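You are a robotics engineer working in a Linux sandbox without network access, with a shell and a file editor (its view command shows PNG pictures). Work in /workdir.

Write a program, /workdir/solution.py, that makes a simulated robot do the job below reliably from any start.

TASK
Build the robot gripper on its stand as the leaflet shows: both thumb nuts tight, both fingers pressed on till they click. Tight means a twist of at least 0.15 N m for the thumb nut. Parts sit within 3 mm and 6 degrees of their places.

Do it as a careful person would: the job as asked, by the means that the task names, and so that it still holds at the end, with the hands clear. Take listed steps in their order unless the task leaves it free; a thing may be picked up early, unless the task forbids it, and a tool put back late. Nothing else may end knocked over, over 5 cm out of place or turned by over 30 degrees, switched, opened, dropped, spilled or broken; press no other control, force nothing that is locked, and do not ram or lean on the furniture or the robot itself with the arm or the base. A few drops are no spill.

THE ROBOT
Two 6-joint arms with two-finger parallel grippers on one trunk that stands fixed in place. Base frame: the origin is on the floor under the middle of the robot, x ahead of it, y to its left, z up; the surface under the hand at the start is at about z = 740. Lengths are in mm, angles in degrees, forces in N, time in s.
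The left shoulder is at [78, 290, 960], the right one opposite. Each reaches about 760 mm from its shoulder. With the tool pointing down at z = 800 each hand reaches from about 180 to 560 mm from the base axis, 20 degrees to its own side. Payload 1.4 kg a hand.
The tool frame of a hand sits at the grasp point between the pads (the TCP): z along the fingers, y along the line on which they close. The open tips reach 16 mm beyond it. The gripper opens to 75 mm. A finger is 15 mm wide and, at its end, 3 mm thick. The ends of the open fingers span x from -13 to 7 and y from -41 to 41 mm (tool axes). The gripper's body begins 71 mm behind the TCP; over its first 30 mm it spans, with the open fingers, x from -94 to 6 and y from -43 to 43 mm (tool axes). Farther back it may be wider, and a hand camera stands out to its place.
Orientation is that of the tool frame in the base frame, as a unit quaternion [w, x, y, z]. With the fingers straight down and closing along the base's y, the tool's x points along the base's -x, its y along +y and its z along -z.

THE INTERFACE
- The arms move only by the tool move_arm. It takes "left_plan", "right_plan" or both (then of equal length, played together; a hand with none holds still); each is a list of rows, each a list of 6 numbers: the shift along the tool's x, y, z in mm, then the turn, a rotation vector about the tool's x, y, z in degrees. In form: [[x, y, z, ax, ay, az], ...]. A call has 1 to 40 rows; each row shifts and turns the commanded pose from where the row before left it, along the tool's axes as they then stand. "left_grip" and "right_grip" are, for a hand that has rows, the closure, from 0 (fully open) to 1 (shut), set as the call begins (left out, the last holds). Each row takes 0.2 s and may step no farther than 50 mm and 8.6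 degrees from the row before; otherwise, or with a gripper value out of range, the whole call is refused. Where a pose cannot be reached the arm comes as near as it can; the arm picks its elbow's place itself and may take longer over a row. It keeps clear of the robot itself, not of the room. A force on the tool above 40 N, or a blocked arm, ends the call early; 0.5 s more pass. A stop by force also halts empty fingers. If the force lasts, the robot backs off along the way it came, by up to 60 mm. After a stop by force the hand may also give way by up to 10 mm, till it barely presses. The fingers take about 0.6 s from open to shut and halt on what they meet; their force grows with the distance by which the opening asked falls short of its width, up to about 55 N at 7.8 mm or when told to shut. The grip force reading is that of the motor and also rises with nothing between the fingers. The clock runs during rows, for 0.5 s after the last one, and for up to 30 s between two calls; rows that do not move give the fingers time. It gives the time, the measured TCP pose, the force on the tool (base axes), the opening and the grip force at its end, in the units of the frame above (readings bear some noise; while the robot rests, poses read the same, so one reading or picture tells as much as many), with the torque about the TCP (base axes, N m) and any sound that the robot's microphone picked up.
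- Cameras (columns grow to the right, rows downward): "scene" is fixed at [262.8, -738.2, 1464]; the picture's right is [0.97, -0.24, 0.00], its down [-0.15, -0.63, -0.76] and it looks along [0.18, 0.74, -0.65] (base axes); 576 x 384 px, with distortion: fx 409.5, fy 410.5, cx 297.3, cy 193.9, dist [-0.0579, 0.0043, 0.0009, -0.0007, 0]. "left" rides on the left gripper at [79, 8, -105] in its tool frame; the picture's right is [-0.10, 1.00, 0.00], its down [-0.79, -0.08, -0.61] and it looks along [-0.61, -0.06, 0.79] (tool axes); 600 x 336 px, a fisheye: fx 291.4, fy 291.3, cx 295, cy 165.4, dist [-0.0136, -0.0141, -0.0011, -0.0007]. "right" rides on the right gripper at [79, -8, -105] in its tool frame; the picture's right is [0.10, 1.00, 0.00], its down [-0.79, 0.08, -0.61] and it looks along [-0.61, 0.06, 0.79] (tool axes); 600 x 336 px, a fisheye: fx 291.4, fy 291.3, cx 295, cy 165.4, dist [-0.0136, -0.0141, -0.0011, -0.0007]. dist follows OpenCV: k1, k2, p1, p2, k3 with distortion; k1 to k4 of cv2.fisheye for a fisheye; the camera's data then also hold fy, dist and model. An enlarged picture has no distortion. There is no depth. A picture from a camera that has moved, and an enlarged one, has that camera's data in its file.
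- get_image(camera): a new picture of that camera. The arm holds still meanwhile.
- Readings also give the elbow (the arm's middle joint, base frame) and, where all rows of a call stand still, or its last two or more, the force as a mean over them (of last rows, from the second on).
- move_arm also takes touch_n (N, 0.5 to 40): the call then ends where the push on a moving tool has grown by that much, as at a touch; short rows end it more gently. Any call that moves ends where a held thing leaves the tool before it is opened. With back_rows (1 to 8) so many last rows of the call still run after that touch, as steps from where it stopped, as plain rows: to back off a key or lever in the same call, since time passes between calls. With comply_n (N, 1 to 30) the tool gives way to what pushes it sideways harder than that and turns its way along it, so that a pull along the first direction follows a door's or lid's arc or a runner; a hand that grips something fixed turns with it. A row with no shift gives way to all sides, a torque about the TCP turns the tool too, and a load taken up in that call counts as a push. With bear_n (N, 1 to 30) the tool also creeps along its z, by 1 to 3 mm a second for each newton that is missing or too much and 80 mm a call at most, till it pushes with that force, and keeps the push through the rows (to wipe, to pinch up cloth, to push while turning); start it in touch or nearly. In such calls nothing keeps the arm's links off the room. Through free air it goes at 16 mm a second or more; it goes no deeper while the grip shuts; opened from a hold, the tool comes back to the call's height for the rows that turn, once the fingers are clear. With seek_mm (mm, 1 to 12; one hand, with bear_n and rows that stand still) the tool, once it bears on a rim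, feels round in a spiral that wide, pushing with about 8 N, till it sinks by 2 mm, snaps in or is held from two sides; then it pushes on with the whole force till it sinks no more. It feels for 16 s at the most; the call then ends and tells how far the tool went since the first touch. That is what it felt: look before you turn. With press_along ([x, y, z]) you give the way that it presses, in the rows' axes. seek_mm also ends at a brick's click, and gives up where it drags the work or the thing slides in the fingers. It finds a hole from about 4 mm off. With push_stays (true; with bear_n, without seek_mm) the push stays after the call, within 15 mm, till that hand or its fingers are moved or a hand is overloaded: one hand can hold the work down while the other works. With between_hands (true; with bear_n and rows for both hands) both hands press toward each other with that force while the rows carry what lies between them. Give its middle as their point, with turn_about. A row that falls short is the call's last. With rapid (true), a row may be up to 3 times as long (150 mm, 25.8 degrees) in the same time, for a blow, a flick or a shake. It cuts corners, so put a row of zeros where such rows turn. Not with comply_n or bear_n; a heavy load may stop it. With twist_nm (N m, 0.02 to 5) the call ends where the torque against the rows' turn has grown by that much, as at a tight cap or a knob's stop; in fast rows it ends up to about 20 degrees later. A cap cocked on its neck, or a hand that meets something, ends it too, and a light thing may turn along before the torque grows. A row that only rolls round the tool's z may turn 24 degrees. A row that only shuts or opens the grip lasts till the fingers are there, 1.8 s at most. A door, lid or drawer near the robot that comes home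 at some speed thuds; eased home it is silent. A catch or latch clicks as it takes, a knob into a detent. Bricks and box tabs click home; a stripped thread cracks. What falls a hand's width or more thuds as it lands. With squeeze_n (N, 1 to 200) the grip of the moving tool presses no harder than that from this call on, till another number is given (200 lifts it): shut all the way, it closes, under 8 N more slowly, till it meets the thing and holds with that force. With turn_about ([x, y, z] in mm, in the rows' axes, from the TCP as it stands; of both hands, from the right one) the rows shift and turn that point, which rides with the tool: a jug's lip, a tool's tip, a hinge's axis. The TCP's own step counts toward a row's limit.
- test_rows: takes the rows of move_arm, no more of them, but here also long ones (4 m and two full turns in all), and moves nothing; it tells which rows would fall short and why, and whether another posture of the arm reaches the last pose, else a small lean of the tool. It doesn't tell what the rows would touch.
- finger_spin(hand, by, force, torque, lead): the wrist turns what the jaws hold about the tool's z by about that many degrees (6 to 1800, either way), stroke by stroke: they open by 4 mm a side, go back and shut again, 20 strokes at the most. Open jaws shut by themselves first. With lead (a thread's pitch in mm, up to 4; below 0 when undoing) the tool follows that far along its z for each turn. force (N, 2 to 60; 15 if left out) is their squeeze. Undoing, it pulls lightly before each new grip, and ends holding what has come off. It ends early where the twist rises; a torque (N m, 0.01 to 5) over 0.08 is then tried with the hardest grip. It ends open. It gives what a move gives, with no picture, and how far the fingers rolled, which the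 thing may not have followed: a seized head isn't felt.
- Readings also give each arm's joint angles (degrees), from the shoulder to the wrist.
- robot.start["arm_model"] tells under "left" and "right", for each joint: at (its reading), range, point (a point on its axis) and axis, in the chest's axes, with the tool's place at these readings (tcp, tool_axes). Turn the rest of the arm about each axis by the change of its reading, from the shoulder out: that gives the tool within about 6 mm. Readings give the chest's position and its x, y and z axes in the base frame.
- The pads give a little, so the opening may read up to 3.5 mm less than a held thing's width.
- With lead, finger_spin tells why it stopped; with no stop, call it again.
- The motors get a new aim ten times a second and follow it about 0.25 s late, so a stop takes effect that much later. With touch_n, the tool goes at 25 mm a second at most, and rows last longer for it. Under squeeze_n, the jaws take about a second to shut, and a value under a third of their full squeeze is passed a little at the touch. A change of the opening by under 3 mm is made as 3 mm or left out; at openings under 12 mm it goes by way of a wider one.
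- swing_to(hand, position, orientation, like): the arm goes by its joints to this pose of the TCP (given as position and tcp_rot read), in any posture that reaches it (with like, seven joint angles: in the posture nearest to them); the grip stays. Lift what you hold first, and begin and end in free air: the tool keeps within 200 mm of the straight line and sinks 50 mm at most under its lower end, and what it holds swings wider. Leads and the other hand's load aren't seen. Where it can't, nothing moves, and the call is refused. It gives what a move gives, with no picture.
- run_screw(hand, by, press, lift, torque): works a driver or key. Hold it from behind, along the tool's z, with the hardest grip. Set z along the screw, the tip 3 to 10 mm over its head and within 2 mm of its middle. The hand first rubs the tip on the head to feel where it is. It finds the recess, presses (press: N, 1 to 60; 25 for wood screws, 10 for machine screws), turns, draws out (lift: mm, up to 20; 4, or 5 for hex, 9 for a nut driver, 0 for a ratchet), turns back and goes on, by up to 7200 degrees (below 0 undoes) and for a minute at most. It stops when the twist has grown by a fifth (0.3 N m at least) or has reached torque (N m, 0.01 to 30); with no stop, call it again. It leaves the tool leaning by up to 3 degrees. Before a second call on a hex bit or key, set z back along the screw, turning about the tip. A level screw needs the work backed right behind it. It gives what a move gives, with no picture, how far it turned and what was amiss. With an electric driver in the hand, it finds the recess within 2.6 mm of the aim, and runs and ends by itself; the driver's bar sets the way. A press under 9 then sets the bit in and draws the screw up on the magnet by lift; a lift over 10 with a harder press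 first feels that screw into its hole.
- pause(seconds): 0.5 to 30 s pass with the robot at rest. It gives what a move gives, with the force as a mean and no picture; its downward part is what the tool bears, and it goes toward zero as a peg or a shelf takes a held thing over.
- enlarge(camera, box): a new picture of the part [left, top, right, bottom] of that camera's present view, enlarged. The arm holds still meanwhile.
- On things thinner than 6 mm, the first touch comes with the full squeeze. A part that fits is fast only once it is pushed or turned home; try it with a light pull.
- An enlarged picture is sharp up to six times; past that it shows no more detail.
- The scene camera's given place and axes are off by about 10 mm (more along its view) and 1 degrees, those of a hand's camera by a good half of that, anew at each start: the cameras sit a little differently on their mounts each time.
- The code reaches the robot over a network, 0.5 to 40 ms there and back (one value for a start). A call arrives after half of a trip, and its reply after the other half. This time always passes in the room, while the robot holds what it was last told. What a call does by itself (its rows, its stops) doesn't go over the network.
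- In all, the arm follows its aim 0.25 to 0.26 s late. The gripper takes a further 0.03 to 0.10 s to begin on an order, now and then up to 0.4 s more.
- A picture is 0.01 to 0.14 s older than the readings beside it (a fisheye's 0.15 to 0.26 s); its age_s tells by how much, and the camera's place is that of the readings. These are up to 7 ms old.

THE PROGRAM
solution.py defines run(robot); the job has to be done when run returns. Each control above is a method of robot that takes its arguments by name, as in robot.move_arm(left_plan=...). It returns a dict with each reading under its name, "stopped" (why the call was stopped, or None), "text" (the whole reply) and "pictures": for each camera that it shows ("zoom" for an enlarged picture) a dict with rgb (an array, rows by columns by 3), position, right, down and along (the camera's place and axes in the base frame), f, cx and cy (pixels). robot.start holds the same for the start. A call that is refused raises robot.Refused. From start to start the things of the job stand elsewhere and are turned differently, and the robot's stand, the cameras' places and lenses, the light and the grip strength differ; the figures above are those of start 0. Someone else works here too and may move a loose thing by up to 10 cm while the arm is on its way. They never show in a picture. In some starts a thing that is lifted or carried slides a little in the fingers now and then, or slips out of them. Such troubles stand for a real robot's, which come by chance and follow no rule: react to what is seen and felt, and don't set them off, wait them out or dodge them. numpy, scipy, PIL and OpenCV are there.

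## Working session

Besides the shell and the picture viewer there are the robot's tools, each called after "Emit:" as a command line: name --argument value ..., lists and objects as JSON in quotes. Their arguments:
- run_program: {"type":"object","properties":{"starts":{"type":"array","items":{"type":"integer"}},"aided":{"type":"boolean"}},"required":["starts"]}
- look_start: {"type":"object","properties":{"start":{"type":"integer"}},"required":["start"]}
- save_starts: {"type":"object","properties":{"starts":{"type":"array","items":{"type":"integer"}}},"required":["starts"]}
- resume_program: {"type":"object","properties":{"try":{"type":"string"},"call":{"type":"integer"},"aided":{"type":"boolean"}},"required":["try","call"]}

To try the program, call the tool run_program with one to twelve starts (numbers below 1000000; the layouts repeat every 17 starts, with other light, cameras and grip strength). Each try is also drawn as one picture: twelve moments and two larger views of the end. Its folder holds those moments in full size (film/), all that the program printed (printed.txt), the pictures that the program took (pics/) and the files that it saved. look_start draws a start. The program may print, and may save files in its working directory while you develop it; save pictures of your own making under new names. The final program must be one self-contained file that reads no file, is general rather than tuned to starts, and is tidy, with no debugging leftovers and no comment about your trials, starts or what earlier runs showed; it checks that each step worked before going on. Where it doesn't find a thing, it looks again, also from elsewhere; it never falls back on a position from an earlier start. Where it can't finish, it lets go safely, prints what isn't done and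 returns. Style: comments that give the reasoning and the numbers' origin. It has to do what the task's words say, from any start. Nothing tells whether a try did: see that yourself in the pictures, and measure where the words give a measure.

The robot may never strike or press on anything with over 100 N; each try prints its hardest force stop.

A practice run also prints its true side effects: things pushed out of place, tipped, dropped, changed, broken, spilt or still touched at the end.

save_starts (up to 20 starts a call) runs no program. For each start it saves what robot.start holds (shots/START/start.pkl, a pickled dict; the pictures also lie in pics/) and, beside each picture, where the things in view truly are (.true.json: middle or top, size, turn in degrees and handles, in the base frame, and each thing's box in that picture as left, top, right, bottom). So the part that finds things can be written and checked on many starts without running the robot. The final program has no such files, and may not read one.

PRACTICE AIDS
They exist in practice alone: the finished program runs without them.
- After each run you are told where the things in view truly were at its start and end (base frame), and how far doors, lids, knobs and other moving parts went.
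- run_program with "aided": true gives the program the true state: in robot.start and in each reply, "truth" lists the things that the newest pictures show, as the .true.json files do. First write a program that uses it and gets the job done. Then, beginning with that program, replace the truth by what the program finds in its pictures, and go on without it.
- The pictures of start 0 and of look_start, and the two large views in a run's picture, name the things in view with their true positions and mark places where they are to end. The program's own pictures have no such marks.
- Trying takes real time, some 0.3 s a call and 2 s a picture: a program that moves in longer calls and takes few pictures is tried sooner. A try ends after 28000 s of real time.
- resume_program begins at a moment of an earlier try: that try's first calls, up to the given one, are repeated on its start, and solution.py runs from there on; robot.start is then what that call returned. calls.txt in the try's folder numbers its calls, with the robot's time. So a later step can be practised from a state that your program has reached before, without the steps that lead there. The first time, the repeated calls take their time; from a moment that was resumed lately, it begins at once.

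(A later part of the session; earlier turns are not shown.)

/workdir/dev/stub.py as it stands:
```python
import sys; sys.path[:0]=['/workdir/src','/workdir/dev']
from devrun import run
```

View /workdir/tmp/m.png

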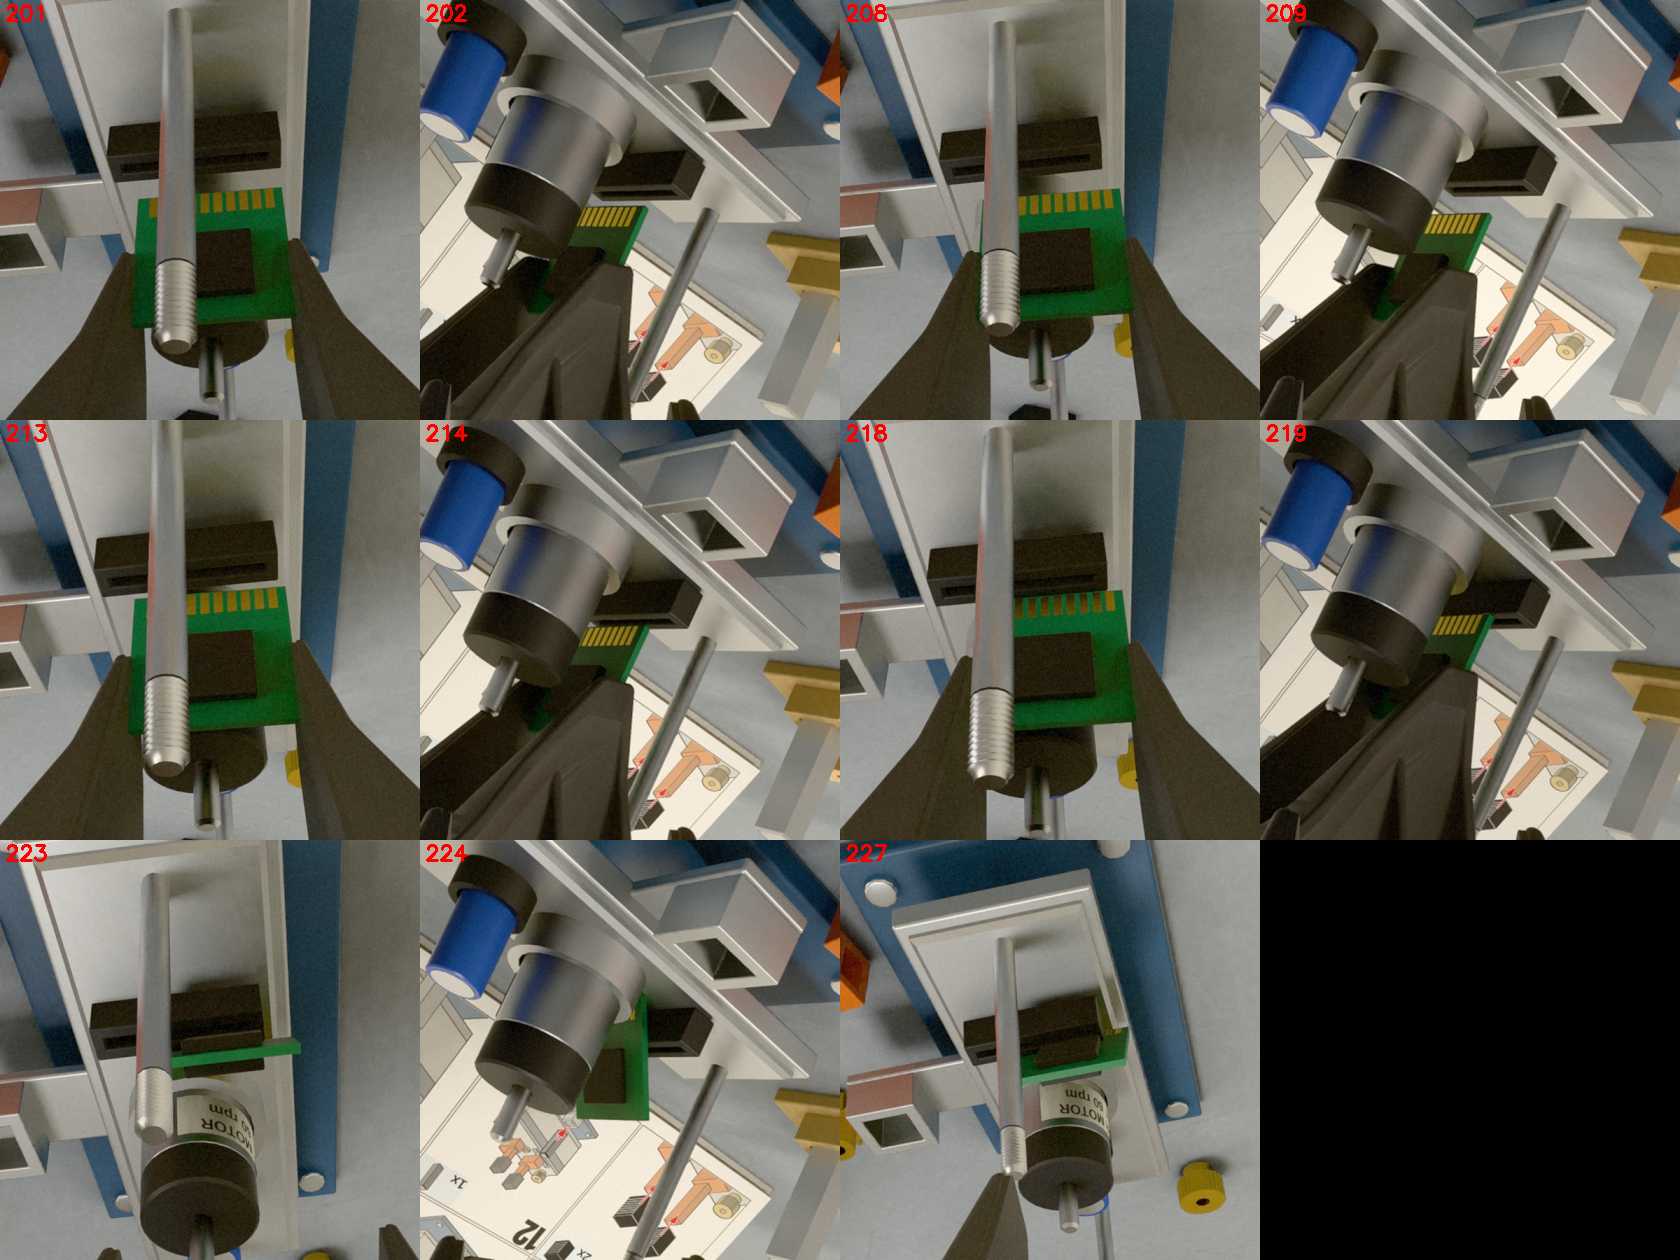

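```bash
cd /workdir && sed -n 125,235p src/j_work.py
```

```text
        hiders, eye = self.hiders(picture, [thing]), inv(arm.mount())

        def fitted(guess):
            result = fit([(picture, model, hiders)], lambda v: [eye @ about(PINCH, v) @ guess], [1.3, 0.8, 1.3, 2, 2, 2])
            guess = about(PINCH, result.values) @ guess
            return (*judge(picture, model, eye @ guess, hiders, result), guess)

        near, far = [], []
        for guess in (G, *others):
            change, _ = best_shift(picture, [(model, eye @ guess)], 3 * picture.f / 140, hiders, coarse=4)
            moved = apply(inv(eye) @ change @ eye @ guess, model.middle) - apply(guess, model.middle)
            near += [fitted(guess), fitted(shift(*moved * [1, 0, 1]) @ guess)]
        for swing in range(-48, 49, 4):
            guess = about(PINCH, [0, 0, 0, 0, swing, 0]) @ G
            slide, score = best_slide(picture, model, eye @ guess, SLIDES @ eye[:3, :3].T, hiders)
            slide = slide @ eye[:3, :3]
            far.append((score, 1 + (norm(slide) / 30) ** 2 + (swing / 40) ** 2, shift(*slide) @ guess))
        far = [(odds, *fitted(guess)) for _, odds, guess in sorted(far, key=lambda f: -f[0] / f[1])[:4]]
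        # One view tells little about depth and swing, least of all of a pad, which shows only its outline.
        # So a part counts as slipped only if that explains the picture clearly better.
        evidence, likely, best = max(near, key=lambda f: f[0])
        slipped = [f for f in far if f[1] > f[0] * evidence and f[2] > likely * (1.35 if thing.kind is PAD else 1.1)]
        if slipped:
            _, _, likely, best = max(slipped, key=lambda f: f[1] / f[0])
        LOG(' in hand', likely, delta_of(shift(*-PINCH) @ best @ inv(G) @ shift(*PINCH)), arm.width, 'slipped' * bool(slipped))  # dev
        KEEP('hand ' + thing.kind.name, picture, [(model, eye @ best)] + hiders)  # dev
        if likely > 0.24:
            arm.held = thing, best

    def check_hold(self, arm):
        """Jaws that have shut further than the part's width allows have lost it."""
        if arm.width < arm.span - min(5, 0.85 * arm.span):
            thing, G = arm.held
            thing.pose, arm.held = arm.tool() @ G, None
            self.lose(thing, "the %s slipped from the jaws")

    def lose(self, thing, why):
        """Take a part off the map; it has to be looked for before the work goes on."""
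        self.things = [t for t in self.things if t is not thing]
        self.last_seen = thing.middle()
        self.fallen.add(thing.kind)
        raise Halt(why % thing.kind.name)

    def retreat(self, arm):
        """Draw an open hand away, upward or backward, whichever leaves more air."""
        start, ways = arm.tool(), []
        for share in (0.0, 0.5, 1.0):
            way = unit(share * -start[:3, 2] + (1 - share) * Z)
            for length in (60, 40, 20):
                line = [shift(*way * s) @ start for s in np.linspace(0, length, 6)[1:]]
                if arm.margin(arm.chain.joints(line[-1])) > 1:
                    gaps = [self.hand_gap(T, arm.width) for T in line]
                    ways.append((min(min(gaps), 5) + 0.05 * gaps[-1], line[-1]))
                    break
        if ways:
            arm.glide(max(ways, key=lambda w: w[0])[1], 14, rest=1)

    def set_down(self, arm, part, opening):
        """Put the part in hand on the table and let go."""
        thing = arm.held[0]
        self.travel(arm, arm.chain.joints(shift(0, 0, 28) @ part @ inv(arm.held[1])), rest=0)
        self.weigh_up(arm)
        tool = part @ inv(arm.held[1])
        tool = shift(0, 0, max(0.0, self.table + 1 - apply(tool, hand_corners(opening))[:, 2].min())) @ tool
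        # 2 mm more than the arm's model asks for makes sure that it touches; the arm gives way.
        arm.glide(shift(0, 0, -2) @ tool, 9, free=False)
        self.check_hold(arm)
        arm.relax()
        arm.wait(2, opening)
        arm.held, thing.pose = None, part
        self.retreat(arm)

    def put_away(self, arm):
        """Lower a part that fits no plan onto a free spot, as nearly at rest as the hand can get it.
        It settles as it will, so it has to be looked for afterwards."""
        (thing, G), opening, ways = arm.held, min(arm.span + 14, OPEN), []
        for spot, angle, slant in product(self.free_spots(thing), range(0, 360, 30), range(-60, 61, 10)):
            T = pose(rot_z(angle) @ rot_y(180 + slant))
            foot = apply(T @ G, thing.model.corners)[:, 2].min()
            fall = max(0.0, foot + 2.5 - apply(T, hand_corners(opening))[:, 2].min())
            T = shift(*spot - [*apply(T @ G, thing.model.middle)[:2], foot - fall]) @ T
            askew = min(norm(rest[2, :3] - (T @ G)[2, :3]) for rest in thing.kind.rests)
            if self.inland(apply(T @ G, thing.model.corners)).min() > 10:
                ways.append((6 * askew + fall / 4 + (slant / 45) ** 2 + norm(spot - arm.tool()[:3, 3]) / 300, T))
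        for _, T in sorted(ways, key=lambda way: way[0]):
            q = arm.chain.joints(np.array([T, shift(0, 0, 30) @ T]))
            if (arm.margin(q).min() > 5 and self.link_gap(arm, q[0]) > 8 and self.hand_gap(T, opening, floor=False) > 5
                    and self.part_gap(thing.model, T @ G, floor=False) > 8):
                self.set_down(arm, T @ G, opening)
                self.lose(thing, "the %s had to be put down")
        raise Stuck("there is no place to put the %s down" % thing.kind.name)


# ----------------------------------------------------------------------------------------------
# Fitting parts. The hand's own camera and the other hand's watch the part and its seat from two
# sides, which takes the arm's errors out and gives the depth that one camera lacks.
# ----------------------------------------------------------------------------------------------

GATE = 3.3, 6.5  # a part is lined up between these heights over its lead-in


class Fitter(Handler):
    pictures = ()  # the newest ones of the assembly

    def assembly(self, skip=()):
        return [t for t in self.things if (t.built or t is self.stand) and t not in skip]

    def sees(self, arm, point):
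        """Whether a point lies in the part of a camera's view that its jaws leave free."""
        x, y, z = apply(inv(arm.camera()), point)
        return abs(x) < 0.5 * z and -0.45 * z < y < 0.03 * z and z < 480
```

```bash
cd /workdir && sed -n 283,585p src/j_work.py | grep -v "# dev$"
```

```text
        return self.under(step.on) + [self.placed[step.on]] if step.on and step.on.kind in LOOSE else []

    def observe(self, arms, thing, step, slip=1.0, margin=12):
        """Fit the assembly and a part to a picture from each of the arms. This corrects the arms for the
        time being, the part's pose (in the jaws, if it is held), and that of the loose parts under it.
        slip scales how far the part may have moved."""
        rim, group = apply(step.seat(self), [0, 0, step.rim]), self.under(step)
        reach = np.vstack([apply(self.where(thing), thing.model.corners), rim - 15, rim + 15]
                          + [t.middle() for t in group[1:]])
        centre = (reach.min(0) + reach.max(0)) / 2
        self.pictures = [arm.picture(centre, norm(reach - centre).max() + margin) for arm in arms]
        for picture in self.pictures:
            if not picture.arm.fixed:
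                back = inv(picture.pose)
                solids = [(t.model, back @ t.pose) for t in self.assembly([thing])]
                change, _ = best_shift(picture, solids, 7 * picture.f / norm(apply(back, centre)),
                                       self.hiders(picture, self.assembly([thing])), coarse=4)
                picture.arm.chain = picture.arm.chain.moved(shift(*centre - apply(picture.pose @ change @ back, centre)))
                picture.pose = picture.arm.camera()
        guesses = self.seek(group + [thing], 5, [2, 0, -2, -4]) if group and thing.built else {}
        score, weakest = self.refit(thing, group, centre, slip, guesses)
        if weakest < 0.4:
            together = group + [thing] if thing.built else group
            guesses = {**self.seek([thing], 12, [0]), **self.seek(together, 5, [0, -4, 4, -8, 8], range(-16, 17, 8))}
            self.refit(thing, group, centre, slip, guesses, 1.1 * score)

    def where(self, thing):
        holder = self.holder(thing)
        return holder.tool() @ holder.held[1] if holder else thing.pose

    def seek(self, things, reach, leans, slides=(0,)):
        """New poses for things that have moved together by more than a fit can follow: up to reach mm,
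        after a lean about the first one's x axis and a slide along it."""
        views, found = [(picture, self.hiders(picture, things)) for picture in self.pictures], []
        for angle, slide in product(leans, slides) if things else ():
            rock = self.where(things[0]) @ pose(rot_x(angle), slide * X) @ inv(self.where(things[0]))
            moved, score = best_place(views, [(t.model, rock @ self.where(t)) for t in things], reach)
            found.append((score - 0.003 * abs(slide), {t: shift(*moved) @ rock @ self.where(t) for t in things}))
        return max(found, key=lambda f: f[0], default=(0, {}))[1]

    def refit(self, thing, group, centre, slip, guesses, to_beat=-1.0):
        """The fit for observe(), from the known poses or from guesses. It is adopted if its score beats
        a number. Gives that score, and the worst share of matched edge points of a part in view."""
        arms, holder = [picture.arm for picture in self.pictures], self.holder(thing)
        start = {t: guesses.get(t, self.where(t)) for t in [thing] + group}
        steady = [t for t in self.assembly([thing]) if t.kind not in LOOSE]
        owners = list(product(range(len(arms)), [thing] + group[-1:] + steady))
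        terms = [(self.pictures[k], t.model, self.hiders(self.pictures[k], [t])) for k, t in owners]
        stack = {t: s.nominal(self) for s, t in self.placed.items() if t.kind in STACKED}
        # What may be off, and by about how much: each arm, the part, the loose parts under it, each stacked part.
        spread = [([0.7] * 3 + [0.1] * 3) if arm.fixed else ([2.5] * 3 + [0.4] * 3) for arm in arms]
        spread += [slip * np.array([1.5, 0.5, 1.5, 1, 2, 1] if holder else [1, 1, 1, 2, 2, 2]), [1.2, 0.6, 0.3, 2, 1, 1.5]]
        spread += [[0.4, 0.4, 0.3]] * len(stack)
        tool, n = holder and holder.tool(), len(arms)

        def changes(v):
            *fixes, own, lower = v[:6 * n + 12].reshape(-1, 6)
            fixes = [about(centre, six) for six in fixes]
            moved = {t: W @ pose(rot_z(a), (x, y, 0)) for (t, W), (x, y, a) in zip(stack.items(), v[6 * n + 12:].reshape(-1, 3))}
            moved.update({t: start[group[0]] @ delta(lower) @ inv(start[group[0]]) @ start[t] for t in group})
            if holder:
                moved[thing] = fixes[arms.index(holder)] @ tool @ about(PINCH, own) @ inv(tool) @ start[thing]
            else:
                moved[thing] = about(apply(start[thing], thing.model.middle), own) @ start[thing]
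            return fixes, moved

        def places(v):
            fixes, moved = changes(v)
            backs = [inv(fix @ picture.pose) for fix, picture in zip(fixes, self.pictures)]
            return [backs[k] @ moved.get(t, t.pose) for k, t in owners]

        result = fit(terms, places, np.concatenate(spread), (16, 8, 3), 6.0)
        # Each view counts by the root of its size, as it is the small far one that tells the depth.
        own = [(count, share, likeness(*term[:2], T, term[2])[0]) for (_, t), term, T, count, share
               in zip(owners, terms, places(result.values), result.counts, result.shares) if t in start]
        score = sum(np.sqrt(count) * max(share * tinted - 0.15, 0) for count, share, tinted in own)
        if score > to_beat:
            fixes, moved = changes(result.values)
            for picture, arm, fix in zip(self.pictures, arms, fixes):
                arm.chain, arm.fixed = arm.chain.moved(fix), True
                picture.pose = arm.camera()
            for t, W in moved.items():
                t.pose = W
            if holder:
                holder.held = thing, inv(holder.tool()) @ thing.pose
        return score, min([share for count, share, _ in own if count > 15], default=1.0)

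    def best_guess(self, thing, guesses):
        """Of some poses of a part, the one that the newest pictures bear out best after a fit, and how well."""
        terms = [(picture, thing.model, self.hiders(picture, [thing])) for picture in self.pictures]
        found = []
        for W in guesses:
            seen = lambda v: [inv(picture.pose) @ about(apply(W, thing.model.middle), v) @ W for picture in self.pictures]
            result = fit(terms, seen, [1.2, 1.2, 1.2, 2.5, 2.5, 2.5], (10, 5, 3))
            tinted = [likeness(picture, thing.model, T, hiders)[0] for (picture, _, hiders), T in zip(terms, seen(result.values))]
            score = np.dot(result.counts, np.multiply(result.shares, tinted)) / (sum(result.counts) + 10)
            found.append((self.pictures[0].pose @ seen(result.values)[0], score))
        return max(enumerate(found), key=lambda f: f[1][1] * (1.15 if f[0] == 0 else 1))[1]

    def offset(self, thing, step):
        """The seat, turned as the part is, and the part's miss: shift of its foot and turn, in base axes."""
        W, seat = self.where(thing), step.seat(self)
        seat = seat @ self.nearest_turn(thing.kind, inv(seat) @ W, np.eye(4))
        return seat, np.r_[W[:3, 3] - seat[:3, 3], turn_of(W[:3, :3] @ seat[:3, :3].T)]

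    def line_up(self, arm, cameras, step, aside):
        """Bring the part in hand to the gate, shifted aside by a little. From there it is dipped in by the
        shoulder alone, as other joints would first have to cross their dead bands. The gate lies on the
        arc that passes through the middle of the lead-in, 1 mm under the rim."""
        thing = arm.held[0]
        length = max(np.abs(thing.model.corners[:, :2]).max(), 1)
        tolerance = np.array([0.4 * step.play] * 2 + [1.2] + [min(1.0, 35 / length)] * 2
                             + [np.degrees(0.4 * step.play / length) if thing.kind.period else 2])
        seen, nudges, entry = False, 0, step.rim - 1
        for attempt in range(24):
            seat, miss = self.offset(thing, step)
            point = seat[:3, 3] + miss[:3]
            arc = arm.chain.jacobian(arm.joints(), point)[:3, 1]
            miss[:3] -= aside + entry * seat[:3, 2] + arc / arc[2] * np.clip(miss[2] - entry, *GATE)
            if norm(miss[:3]) > 6 or norm(miss[3:]) > 5:
                arm.glide(about(point, -miss + [0, 0, 1.5, 0, 0, 0]) @ arm.tool(), 12, rest=1)
                arm.relax()
                seen = False
            elif not seen:
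                self.observe(cameras, thing, step)
                seen = True
            elif (np.abs(miss) < (1.2 + 0.06 * attempt) * tolerance).all() or not arm.nudge(point, -miss, tolerance):
                if nudges < 1:
                    return
                seen, nudges = False, -2
            else:
                nudges += 1
            self.check_hold(arm)
        if norm(miss[:2]) > step.play + 1.5:
            raise Halt("something keeps the %s from lining up" % thing.kind.name)

    def dip(self, arm, step):
        """Lower the part in hand from the gate to just past its rim. Tells whether it went that far."""
        thing, q = arm.held[0], arm.joints()
        seat, miss = self.offset(thing, step)
        fall, height = arm.chain.jacobian(q, seat[:3, 3] + miss[:3])[2, 1], max(step.rim - 5.5, -2)
        arm.follow(q + np.outer([0.4, 0.7, 1], [0, (height - miss[2]) / fall, 0, 0, 0, 0]), free=False)
        self.check_hold(arm)
        return self.offset(thing, step)[1][2] < height + 3

    def wriggle(self, arm, step):
        """Rubber sticks on a bevel under a straight push, and slides once it is rubbed. So keep the push up and
        roll the hand to and fro, but only till the part has passed its rim. Tells whether it has."""
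        aim, passed = arm.aim, False
        for roll in np.outer([6, -6, 8, -8, 5, -5], np.eye(6)[5]):
            if not passed and arm.margin(arm.joints() + 1.3 * roll) > 0:
                if not arm.send([aim + roll] * 2):
                    return False
                passed = self.offset(arm.held[0], step)[1][2] < step.rim - 2.8
        return arm.send([aim] * 2) and passed

    def sink(self, arm, step, height):
        """Lower the part in hand straight toward a height over its seat. Gives the height that it reached."""
        thing = arm.held[0]
        arm.follow(arm.straight(self.offset(thing, step)[0] @ shift(0, 0, height) @ inv(arm.held[1])), free=False)
        self.check_hold(arm)
        return self.offset(thing, step)[1][2]

    def press(self, arm, cameras, step):
        """Push the part in hand home: a finger till it snaps, any other part till it is down."""
        thing, seat = arm.held[0], step.seat(self)
        point = apply(seat, step.socket)
        for force in (14, 20, 26, 32) if step.click else (6, 12):
            if arm.snapped if step.click else self.offset(thing, step)[1][2] < 1.0:
                break
            arm.wait(1, squeeze_n=200)
            arm.push(point, -force * Z)
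            arm.relax(2)
            self.check_hold(arm)
            self.observe(cameras, thing, step)
            if arm.lost_aim:
                arm.find_aim()

    def slide(self, step, finger):
        """How far a finger, and with it its rack, lies from its place along the rack's channel, as a shift."""
        along = self.stand.pose[:3, 0]
        return along * (along @ (apply(self.where(finger), step.socket) - apply(step.nominal(self), step.socket)))

    def slide_back(self, arm, cameras, step):
        """A rack slides easily in its channel. Move it back to its place by the finger in hand."""
        thing = arm.held[0]
        for excess in (1.1, 1.4, 1.8, 2.2):  # the play between the parts takes up some of each move
            miss = self.slide(step, thing)
            if norm(miss) < 1.0:
                break
            before = self.where(thing)
            arm.glide(shift(*-miss * min(excess, 1 + 2 / norm(miss))) @ arm.tool(), 3, free=False)
            arm.relax()
            for lower in self.under(step):
                lower.pose = shift(*unit(miss) * (unit(miss) @ (self.where(thing) - before)[:3, 3])) @ lower.pose
            self.observe(cameras, thing, step)

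    def insert(self, arm, cameras, step, drop, tries):
        """Line the part in hand up and lower it, till it is as far in as a hand takes it. Gives the least
        height reached. It goes in stages, as the arm presses the harder the farther its aim lies beyond a stop."""
        thing, aside, lowest = arm.held[0], np.zeros(3), np.inf
        for _ in range(tries):
            self.line_up(arm, cameras, step, aside)
            stages = sorted({max(drop - 2, step.rim - 11), drop - 2}, reverse=True)
            for stage in stages if self.dip(arm, step) or thing.kind not in CAPS or self.wriggle(arm, step) else ():
                if self.sink(arm, step, stage) > stage + 3.5:
                    break
            self.observe(cameras, thing, step)
            if drop == 0 and self.offset(thing, step)[1][2] < step.past(drop):
                self.press(arm, cameras, step)
            seat, miss = self.offset(thing, step)
            lowest = min(lowest, miss[2])
            if lowest < step.home(drop):
                return lowest
            # Where it has stuck tells on which side it caught.
            aside = np.clip(aside - 0.4 * (miss[:3] - miss[2] * seat[:3, 2]) * [1, 1, 0], -0.6, 0.6)
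            arm.find_aim()
            self.lift(arm, step.rim + 5 - miss[2])
        self.lift(arm, 8)
        return lowest

    def fit_part(self, arm, step, part, opening):
        """Put the part in hand into its seat, let go, and see whether it sits."""
        thing = arm.held[0]
        over = lambda height: shift(0, 0, height) @ part @ inv(arm.held[1])
        watch = lambda anew=False: self.post_watcher(arm, [over(step.rim + 3), over(step.clear + 6)], thing,
                                                     shift(0, 0, step.rim + 3) @ part, anew)
        watcher = watch()
        self.travel(arm, arm.chain.joints(over(step.clear + 6)), rest=0)
        cameras = [arm] + (watcher if watcher and self.sees(watcher[0], part[:3, 3]) else watch())
        arm.find_aim()
        self.weigh_up(arm)
        self.observe(cameras, thing, step, 1.5)
        arm.snapped, drop = False, step.drop(inv(arm.held[1]), arm.span)
        lowest = self.insert(arm, cameras, step, drop, 3)
        if lowest >= step.home(drop):
            cameras = [arm] + watch(anew=True)
            lowest = min(lowest, self.insert(arm, cameras, step, drop, 4))
        if lowest >= step.home(drop):
            if thing.kind is PAD and PAD in self.fallen and lowest > step.rim - 1.3:
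                # Its ends look much alike, and this one doesn't even go over the finger's bevel.
                arm.held = thing, arm.held[1] @ about(PAD.model.middle, np.r_[0, 0, 0, 180 * X])
            raise Halt("the %s won't go in" % thing.kind.name)
        if step.click:
            if not arm.snapped and not self.holds_fast(arm, cameras, step):
                raise Halt("the finger hasn't clicked")
            self.slide_back(arm, cameras, step)
        arm.relax()
        arm.wait(2, opening)
        seat, miss = self.offset(thing, step)
        arm.held, thing.pose = None, shift(*miss[:2], 0) @ seat
        self.retreat(arm)
        self.check_seat(cameras, thing, step, miss[2])

    def holds_fast(self, arm, cameras, step):
        """Try a light pull on the part in hand."""
        arm.push(apply(step.seat(self), step.socket), 4 * Z)
        arm.relax(2)
        self.observe(cameras, arm.held[0], step)
        return self.offset(arm.held[0], step)[1][2] < 0.8

    def check_seat(self, cameras, thing, step, height, least=0.12):
        """See whether a part that was let go at a height has got to its seat. If it hasn't by a second
        look from elsewhere either, it counts as loose again."""
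        start = thing.pose
        # The task allows 3 mm and 6 degrees; two cameras measure to about 0.5 mm and 1 degree.
        for second, limit in enumerate((2.2, 2.5)):
            if second:
                thing.pose = start
                cameras = self.watch_with_both(thing)
            self.observe(cameras, thing, step, 1.5)
            guesses = [shift(0, 0, up) @ thing.pose for up in np.arange(0, max(height, 0) + 1.5, 3)]
            thing.pose, score = self.best_guess(thing, guesses)
            seat, miss = self.offset(thing, step)
            if score >= least and norm(miss[:3]) < limit + (len(cameras) < 2) and norm(miss[3:]) < 5.5:
                thing.built, self.placed[step] = True, thing
                # Whichever of its equal turns it has, the next part goes on as the leaflet shows.
                thing.pose = shift(*miss[:2], 0) @ (step.seat(self) if thing.kind.period else seat) @ pose(rot_z(miss[5]))
                return
        if score < least:
            self.lose(thing, "the %s is not to be seen in its seat")
        raise Halt("the %s doesn't sit right" % thing.kind.name)
```

```bash
cd /workdir && cp solution.py tmp/sol_057.py && cp dev/stub.py solution.py && echo '{"resume":null,"until":5}' > dev/cfg.json && cat dev/devrun.py src/devlog.py
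```

```text
from wrap import *
from l_main import *
import json
def snap(c):
    c.table=c.stand.pose[2,3]-FEET
    for t in c.things[1:]:
        rests=[shift(0,0,18)] if t.kind is COVER else [shift(0,0,5.7)] if t.kind in (BOARD,MAST) else t.kind.rests if t.kind else [np.eye(4)]
        r=max(rests,key=lambda r:r[2,:3]@t.pose[2,:3]); W=pose(rot_z(heading(t.pose@inv(r))))@r
        t.pose=shift(*(t.middle()-apply(W,t.model.middle))[:2],c.table)@W
def setup(robot):
    cfg=json.load(open('/workdir/dev/cfg.json'))
    r=Counted(robot)
    if cfg.get('resume'):
        S.n,c=ck.load(cfg['resume'],r)
        c.__class__=Builder
        for k,v in dict(placed={},shunned=[],last_seen=None,fresh_grip=False,doubted=False,fallen=set(),front=-230.).items(): c.__dict__.setdefault(k,v)
        c.__dict__.setdefault('done',list(c.placed))
        for t in c.things: t.likely=max(t.likely,SURE)
        if 'found' in cfg['resume']: snap(c)
        for a in c.arms: a.__dict__.setdefault('snapped',False); a.__dict__.setdefault('fixed',False); a.__dict__.setdefault('span',0); a.__dict__.setdefault('kick',np.tile([0.12,0,0,-0.1,-0.05,0],(2,1)))
    else:
        c=Builder(r)
        for a in c.arms: a.find_aim()
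        c.find_all(); checkpoint(c,'found')
    return c,cfg
def run(robot):
    c=None
    try:
        c,cfg=setup(robot)
        if cfg.get('exp'):
            import exps; return getattr(exps,cfg['exp'])(c,cfg)
        if not c.placed: c.set_aside(); checkpoint(c,'0')
        for k,step in enumerate(STEPS[:cfg['until']]):
            if step not in c.done:
                c.bring(step.kind,step)
                if step.thread: c.fasten(step)
                c.done.append(step)
                checkpoint(c,str(k+1))
        if cfg['until']>=17: c.final_check(); c.withdraw()
    except Exception:
        LOG(traceback.format_exc())
        if c: checkpoint(c,'fail')
    print('done',len(c.done) if c else None)
import numpy as np, pickle, os
np.set_printoptions(precision=2,suppress=True,linewidth=200)
class S: f=None; t=0; n=0; k=0
def fmt(x):
    if isinstance(x,(float,np.floating)): return '%.2f'%x
    if isinstance(x,(list,tuple)): return '['+' '.join(fmt(v) for v in x)+']'
    return str(x)
def LOG(*a):
    if S.f: print('%4d %6.1f'%(S.n,S.t),*[fmt(x) for x in a],file=S.f,flush=True)
def KEEP(name,picture,solids):
    """store a picture with its fitted models for later viewing"""
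    if not S.f: return
    import cv2, ck
    S.k+=1; os.makedirs('k',exist_ok=True)
    d=dict(jpg=cv2.imencode('.jpg',picture.rgb[...,::-1],[1,95])[1],f=picture.f,centre=picture.centre,pose=picture.pose,grey=picture.grey,width=picture.arm.width,mount=picture.arm.mount(),solids=solids)
    ck.dump(d,'k/%04d_%d_%s.pkl'%(S.n,S.k,name.replace(' ','_')))
def DATA(name,**k):
    if S.f: pickle.dump((name,S.n,S.t,k),open('data.pkl','ab'))
```

Emit:
run_program --starts '[221,226]'

```text
start 221: the program ran to its end; ended at 444 s after 340 calls; force stops 0; side effects: none; picture: runs/058_start221/film.png
truly, at the start (base frame, mm): gear motor middle [417.0, 171.0, 769.0], turned 158.0 degrees; driver board middle [565.0, 219.0, 764.0], turned -102.0 degrees; capacitor middle [284.0, 62.0, 755.0], turned 88.0 degrees; gripper shell middle [556.0, 348.0, 763.0], turned -17.0 degrees; guide deck middle [418.0, 301.0, 748.0], turned -78.0 degrees; brass pinion middle [418.0, -31.0, 750.0], turned -167.0 degrees; slotted cover middle [624.0, -335.0, 761.0], turned -89.0 degrees; toothed rack middle [631.0, 443.0, 757.0], turned -6.0 degrees; finger pad middle [425.0, -357.0, 753.0], turned 33.0 degrees; toothed rack middle [429.0, 489.0, 757.0], turned 157.0 degrees; finger pad middle [348.0, -51.0, 753.0], turned -125.0 degrees; camera mast middle [554.0, 169.0, 776.0], turned -102.0 degrees; wrist camera middle [491.0, -240.0, 752.0], turned -38.0 degrees; thumb nut middle [552.0, -122.0, 749.0], turned -80.0 degrees; gripper finger middle [426.0, 48.0, 748.0], turned -168.0 degrees; thumb nut middle [421.0, -221.0, 749.0], turned -147.0 degrees
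truly, at the end (base frame, mm): gear motor middle [516.0, 5.0, 808.0], turned 122.0 degrees; capacitor middle [516.0, -27.0, 794.0], turned 30.0 degrees; gripper shell middle [515.0, 4.0, 799.0], turned -90.0 degrees; guide deck middle [515.0, 6.0, 830.0], turned -90.0 degrees; brass pinion middle [418.0, -31.0, 750.0], turned -167.0 degrees; slotted cover middle [624.0, -335.0, 761.0], turned -89.0 degrees; toothed rack middle [631.0, 443.0, 757.0], turned -6.0 degrees; finger pad middle [425.0, -357.0, 753.0], turned 33.0 degrees; toothed rack middle [429.0, 489.0, 757.0], turned 157.0 degrees; finger pad middle [348.0, -51.0, 753.0], turned -125.0 degrees; camera mast middle [554.0, 169.0, 776.0], turned -101.0 degrees; wrist camera middle [491.0, -240.0, 752.0], turned -38.0 degrees; thumb nut middle [552.0, -122.0, 749.0], turned -80.0 degrees; gripper finger middle [426.0, 48.0, 748.0], turned -168.0 degrees; thumb nut middle [421.0, -221.0, 749.0], turned -147.0 degrees; gripper finger middle [331.0, -175.0, 748.0], turned -80.0 degrees
done 5

start 226: the program ran to its end; ended at 384 s after 281 calls; force stops 0; side effects: none; picture: runs/058_start226/film.png
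truly, at the start (base frame, mm): gear motor middle [244.0, 161.0, 769.0], turned 76.0 degrees; driver board middle [555.0, 206.0, 764.0], turned -61.0 degrees; capacitor middle [448.0, 449.0, 755.0], turned 139.0 degrees; gripper shell middle [458.0, 331.0, 763.0], turned -160.0 degrees; guide deck middle [329.0, 498.0, 748.0], turned 99.0 degrees; brass pinion middle [244.0, 324.0, 750.0], turned -100.0 degrees; slotted cover middle [433.0, -214.0, 761.0], turned -107.0 degrees; toothed rack middle [255.0, 259.0, 757.0], turned 136.0 degrees; finger pad middle [349.0, -208.0, 753.0], turned 48.0 degrees; toothed rack middle [313.0, 37.0, 757.0], turned 75.0 degrees; finger pad middle [702.0, -257.0, 753.0], turned 99.0 degrees; camera mast middle [580.0, 162.0, 776.0], turned -61.0 degrees; wrist camera middle [531.0, -176.0, 752.0], turned 69.0 degrees; thumb nut middle [417.0, 244.0, 749.0], turned -29.0 degrees; gripper finger middle [372.0, -29.0, 748.0], turned -85.0 degrees; thumb nut middle [493.0, -68.0, 749.0], turned 116.0 degrees
truly, at the end (base frame, mm): gear motor middle [465.0, 56.0, 808.0], turned -161.0 degrees; driver board middle [465.0, 87.0, 797.0], turned -91.0 degrees; capacitor middle [465.0, 23.0, 794.0], turned 49.0 degrees; gripper shell middle [465.0, 54.0, 799.0], turned 90.0 degrees; guide deck middle [465.0, 55.0, 830.0], turned -90.0 degrees; brass pinion middle [244.0, 324.0, 750.0], turned -100.0 degrees; slotted cover middle [433.0, -214.0, 761.0], turned -107.0 degrees; toothed rack middle [255.0, 259.0, 757.0], turned 136.0 degrees; finger pad middle [349.0, -208.0, 753.0], turned 48.0 degrees; toothed rack middle [313.0, 37.0, 757.0], turned 75.0 degrees; finger pad middle [702.0, -257.0, 753.0], turned 99.0 degrees; camera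 mast middle [580.0, 162.0, 776.0], turned -62.0 degrees; wrist camera middle [531.0, -176.0, 752.0], turned 69.0 degrees; thumb nut middle [417.0, 244.0, 749.0], turned -29.0 degrees; gripper finger middle [372.0, -29.0, 748.0], turned -85.0 degrees; thumb nut middle [493.0, -68.0, 749.0], turned 116.0 degrees
done 5
```

```bash
cd /workdir && cp tmp/sol_057.py solution.py; for n in 186 187 188 189 190 191 192 194 195 196 201 202 208 209 213 214 218 219 223 224; do [ -f runs/057_start221/pics/${n}_zoom.json ] && echo $n $(cat runs/057_start221/pics/${n}_zoom.json); done; grep -n "checkpoint 2" -A45 runs/058_start221/log.txt | cut -c1-230; cat dev/kv.py | head -40
```

```text
186 {"position": [586.5, 329.6, 852.9], "right": [0.9679, -0.2473, 0.0436], "down": [-0.1676, -0.5069, 0.8455], "along": [-0.1869, -0.8257, -0.5321], "f": 1048.6, "cx": 297.9, "cy": 403.5, "age_s": 0.184}
189 {"position": [588.2, 328.6, 882.9], "right": [0.9677, -0.248, 0.0456], "down": [-0.1697, -0.5064, 0.8454], "along": [-0.1867, -0.8259, -0.5322], "f": 824.8, "cx": 306.7, "cy": 396.7, "age_s": 0.184}
194 {"position": [515.8, 135.6, 954.4], "right": [0.9963, -0.0683, 0.0519], "down": [-0.0808, -0.5445, 0.8349], "along": [-0.0287, -0.836, -0.5479], "f": 823.2, "cx": 304.9, "cy": 386.4, "age_s": 0.187}
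195 {"position": [513.5, 137.3, 946.4], "right": [0.9973, -0.0686, 0.0282], "down": [-0.0616, -0.5556, 0.8292], "along": [-0.0413, -0.8286, -0.5583], "f": 572.7, "cx": 319.8, "cy": 411.5, "age_s": 0.198}
196 {"position": [257.6, -145.2, 909.5], "right": [-0.5936, 0.6861, -0.4206], "down": [-0.1767, 0.3989, 0.8998], "along": [0.7851, 0.6084, -0.1156], "f": 1391.4, "cx": 294.3, "cy": 537.4, "age_s": 0.222}
201 {"position": [519.6, 141.1, 905.9], "right": [0.9979, -0.0594, 0.0289], "down": [-0.056, -0.5279, 0.8474], "along": [-0.0351, -0.8472, -0.5301], "f": 845.2, "cx": 306.9, "cy": 437.5, "age_s": 0.19}
202 {"position": [257.3, -145.3, 909.4], "right": [-0.5941, 0.6855, -0.421], "down": [-0.1771, 0.3992, 0.8996], "along": [0.7847, 0.609, -0.1158], "f": 1602.7, "cx": 233.6, "cy": 690.2, "age_s": 0.237}
208 {"position": [522.2, 142.4, 910.3], "right": [0.997, -0.0604, 0.0474], "down": [-0.0724, -0.5368, 0.8406], "along": [-0.0253, -0.8415, -0.5397], "f": 808.3, "cx": 308.4, "cy": 431.7, "age_s": 0.179}
209 {"position": [256.9, -145.1, 909.4], "right": [-0.5943, 0.6849, -0.4216], "down": [-0.1776, 0.3997, 0.8994], "along": [0.7844, 0.6093, -0.1159], "f": 1608.7, "cx": 251.5, "cy": 685.3, "age_s": 0.226}
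213 {"position": [519.2, 139.0, 903.8], "right": [0.9975, -0.0593, 0.0401], "down": [-0.0663, -0.5542, 0.8298], "along": [-0.027, -0.8304, -0.5566], "f": 886.7, "cx": 307.2, "cy": 416.0, "age_s": 0.193}
214 {"position": [256.7, -145.2, 909.4], "right": [-0.5946, 0.6845, -0.4219], "down": [-0.1779, 0.3998, 0.8992], "along": [0.7841, 0.6097, -0.116], "f": 1596.8, "cx": 233.7, "cy": 700.9, "age_s": 0.217}
218 {"position": [522.2, 138.3, 903.3], "right": [0.9975, -0.0541, 0.0443], "down": [-0.0669, -0.5514, 0.8315], "along": [-0.0205, -0.8325, -0.5538], "f": 852.9, "cx": 306.9, "cy": 414.3, "age_s": 0.187}
219 {"position": [256.6, -145.2, 909.4], "right": [-0.5949, 0.6841, -0.4222], "down": [-0.1783, 0.3999, 0.8991], "along": [0.7839, 0.6101, -0.1159], "f": 1598.8, "cx": 245.5, "cy": 701.1, "age_s": 0.211}
223 {"position": [525.0, 151.8, 954.1], "right": [0.9965, -0.0461, 0.0699], "down": [-0.0837, -0.5402, 0.8373], "along": [-0.0008, -0.8402, -0.5422], "f": 1041.1, "cx": 362.9, "cy": 672.9, "age_s": 0.197}
224 {"position": [256.5, -145.4, 909.5], "right": [-0.5951, 0.6838, -0.4221], "down": [-0.1782, 0.3999, 0.8991], "along": [0.7836, 0.6103, -0.1161], "f": 1592.9, "cx": 251.6, "cy": 711.7, "age_s": 0.211}
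368: 228  314.5 checkpoint 2 cpu 62.12
369- 228  314.5 plan driver board@[567, 217, 763]/0.77 5.93 [[l [567. 217.] 34 20 3.79] [l seat 34 20 1.14]]
370- 231  323.3  locate 0 [85] 0.50 [-1.53 -1.69  0.9   0.04 -0.25  0.07]
371- 233  325.4  locate 0 [94] 0.68 [ 0.4  -0.1  -0.35 -0.11 -0.19  0.33]
372- 233  325.4  at grip [ 0.75  0.13  1.45 -0.35 -0.02 -0.13]
373- 234  328.1  shut 33.10 34.00 32.80
374- 236  329.8  in hand 0.59 [-0.49 -0.07 -0.09  0.38  0.41 -0.06] 33.10 
375- 236  329.8 plan driver board@[566, 219, 763]/0.77 0.97 [[l seat 34 20 0.97]]
376- 237  336.3  watcher True 4039 200 351.29 0.22 -0.09
377- 240  344.1  in hand 0.49 [-0.02 -0.07  0.13 -0.33  0.16 -0.15] 33.10 
378- 242  344.1   observe 6.1 [driv:162/0.64 stand:1105/0.70 moto:58/0.28 driv:79/0.56 stand:970/0.73 capa:92/0.59 moto:193/0.65] [ 0.5  0.1 -0.6  0.1 -0.3 -0.2] [-0.  -0.3  0. ]
379- 242  344.1   gate [ 3.86 -2.71 39.22 -0.73 -1.4  -0.07]
380- 244  347.6   gate [-1.94  0.59  1.37  0.07  0.17  0.08]
381- 246  347.6   observe 5.0 [driv:174/0.54 stand:1391/0.63 moto:75/0.17 driv:85/0.42 stand:1190/0.69 capa:78/0.47 moto:212/0.61] [-0.4 -0.1  0.4  0.3  0.1  0.6] [-0.  -0.4  0. ]
382- 246  347.6   gate [-2.36 -0.09  0.83  0.26  0.21 -0.59]
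383- 247  349.0    nudge [ 0.    0.    0.   -0.42  0.34  0.  ] [ 0.03 -0.04  0.05 -0.81  0.29  0.04]
384- 247  349.0   gate [ 1.29 -1.29  1.21  0.12 -0.62 -0.54]
385- 248  350.1    nudge [0.   0.12 0.   0.2  0.21 0.54] [ 0.03  0.3  -0.32  0.45  0.08  0.78]
386- 248  350.1   gate [-0.63 -0.61  0.    0.4  -0.01  0.17]
387- 249  351.3    nudge [ 0.   0.   0.   0.   0.2 -0.3] [-0.03 -0.05  0.08 -0.17  0.27 -0.18]
388- 249  351.3   gate [ 0.61  0.21  0.01  0.56 -0.32  0.08]
389- 250  352.4    nudge [ 0.    0.    0.    0.   -0.08  0.47] [ 0.03  0.03 -0.56  0.33  0.    0.1 ]
390- 250  352.4   gate [ 1.5  -0.63  2.31  0.46 -0.47  0.15]
391- 251  353.5    nudge [0.   0.25 0.   0.14 0.   0.28] [-0.04 -0.04  0.1  -0.08 -0.01  0.46]
392- 251  353.5   gate [ 1.23 -0.35  2.21  0.44 -0.32  0.62]
393- 252  354.7    nudge [0.   0.29 0.   0.   0.   0.46] [0.09 0.57 0.02 0.03 0.   0.54]
394- 252  354.7   gate [-0.54 -0.58  0.    0.74  0.4   1.04]
395- 253  355.8    nudge [ 0.    0.    0.    0.    0.17 -0.34] [-0.15  0.03 -0.15  0.08  0.12 -0.28]
396- 253  355.8   gate [0.81 0.91 0.   0.82 0.21 0.95]
397- 254  356.9    nudge [ 0.    0.    0.    0.   -0.32  0.17] [-0.06 -0.01  0.01  0.01 -0.11 -0.06]
398- 254  356.9   gate [0.9  1.1  0.   0.73 0.25 0.94]
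399- 255  358.0    nudge [ 0.    0.    0.    0.   -0.38  0.16] [ 0.09  0.01  0.01  0.12 -0.43  0.31]
400- 255  358.0   gate [-1.1  -0.63  0.    0.43  0.68  1.06]
401- 256  359.2    nudge [ 0.    0.    0.    0.    0.19 -0.86] [ 0.   -0.   -0.04  0.04  0.4  -1.11]
402- 256  359.2   gate [0.61 0.56 0.   0.77 0.1  0.08]
403- 257  360.3    nudge [ 0.    0.    0.    0.   -0.19  0.27] [ 0.03 -0.02  0.07  0.04 -0.08  0.22]
404- 257  360.3   gate [-0.24  0.31  0.    0.74  0.29  0.25]
405- 257  360.3   gate [-0.24  0.31  0.    0.74  0.29  0.25]
406- 259  360.3   observe 5.7 [driv:180/0.54 stand:1367/0.61 moto:94/0.17 driv:74/0.50 stand:1177/0.68 capa:86/0.46 moto:210/0.61] [ 0.1 -0.  -0.1 -0.1 -0.  -0.2] [ 0.  -0.3  0. ]
407- 259  360.3   gate [-0.06  0.4   0.    0.71  0.27  0.46]
408- 260  362.0   dip to 5.20 [0.63 0.09 9.91 0.77 0.57 0.5 ] [-1.5  1.3  3.1]
409- 261  363.1   sink to -0.30 [ 0.81 -0.52  0.95 -0.04  0.05 -0.02] [ 9.8 -5.8  0.1]
410- 262  364.1   sink to -2.00 [ 0.75 -0.06  0.69 -0.08 -0.08 -0.01] [ 7.7 -5.5 -0.4]
411- 264  364.1   observe 3.3 [driv:155/0.40 stand:1283/0.59 moto:137/0.16 driv:42/0.27 stand:1227/0.65 capa:80/0.47 moto:210/0.61] [ 0.   0.1  0.3 -0.5  2.7 -0.4] [ 0.  -0.3  0. ]
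412- 264  364.1   resought 3.6/3.7 [driv:156/0.42 stand:1281/0.60 moto:137/0.15 driv:36/0.27 stand:1230/0.65 capa:80/0.46 moto:211/0.60] [-0.1 -0.   0.2 -0.2  1.  -0.1] [ 0.  -0.3  0. ]
413- 264  364.1  down [ 0.63  0.77 -0.29  2.61 -0.32  0.54]
"""kv.py run pattern-or-numbers... [size=] [cols=] [raw] -> tmp/m.png of kept pictures with overlays"""
import sys; sys.path[:0]=['/workdir/src','/workdir/dev']
from viz import *
from i_grasp import *
import ck,glob,os
def loadk(f):
    d=ck.load(f); p=Picture.__new__(Picture); p.rgb=cv2.imdecode(d['jpg'],1)[...,::-1].copy(); p.f=d['f']; p.centre=d['centre']; p.size=np.array(p.rgb.shape[1::-1]); p.pose=d['pose']; p.grey=d['grey']
    p.hand=(hand_model(round(d['width'],1)),inv(d['mount'])); return p,d['solids']
if __name__=='__main__':
    o=dict(a.split('=') for a in sys.argv[2:] if '=' in a); run=glob.glob('/workdir/runs/'+sys.argv[1]+'*')[0]
    fs=sorted(glob.glob(run+'/k/*.pkl'),key=lambda f:int(os.path.basename(f).split('_')[1]))
    sel=[]
    for a in sys.argv[2:]:
        if '=' in a: continue
        if a[0].isdigit():
            lo,hi=(a.split('-')*2)[:2]; sel+=[f for f in fs if int(lo)<=int(os.path.basename(f)[:4])<=int(hi)]
        else: sel+=[f for f in fs if a in os.path.basename(f)]
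    size=int(o.get('size',400)); ims=[]
    for f in sel:
        p,solids=loadk(f); k=size/p.size.max()
        ims.append(overlay(p,[] if o.get('raw') else solids,k,gamma=1))
    mont(ims,int(o.get('cols',3)),labels=[os.path.basename(f)[:-4] for f in sel]); print(len(ims))
```

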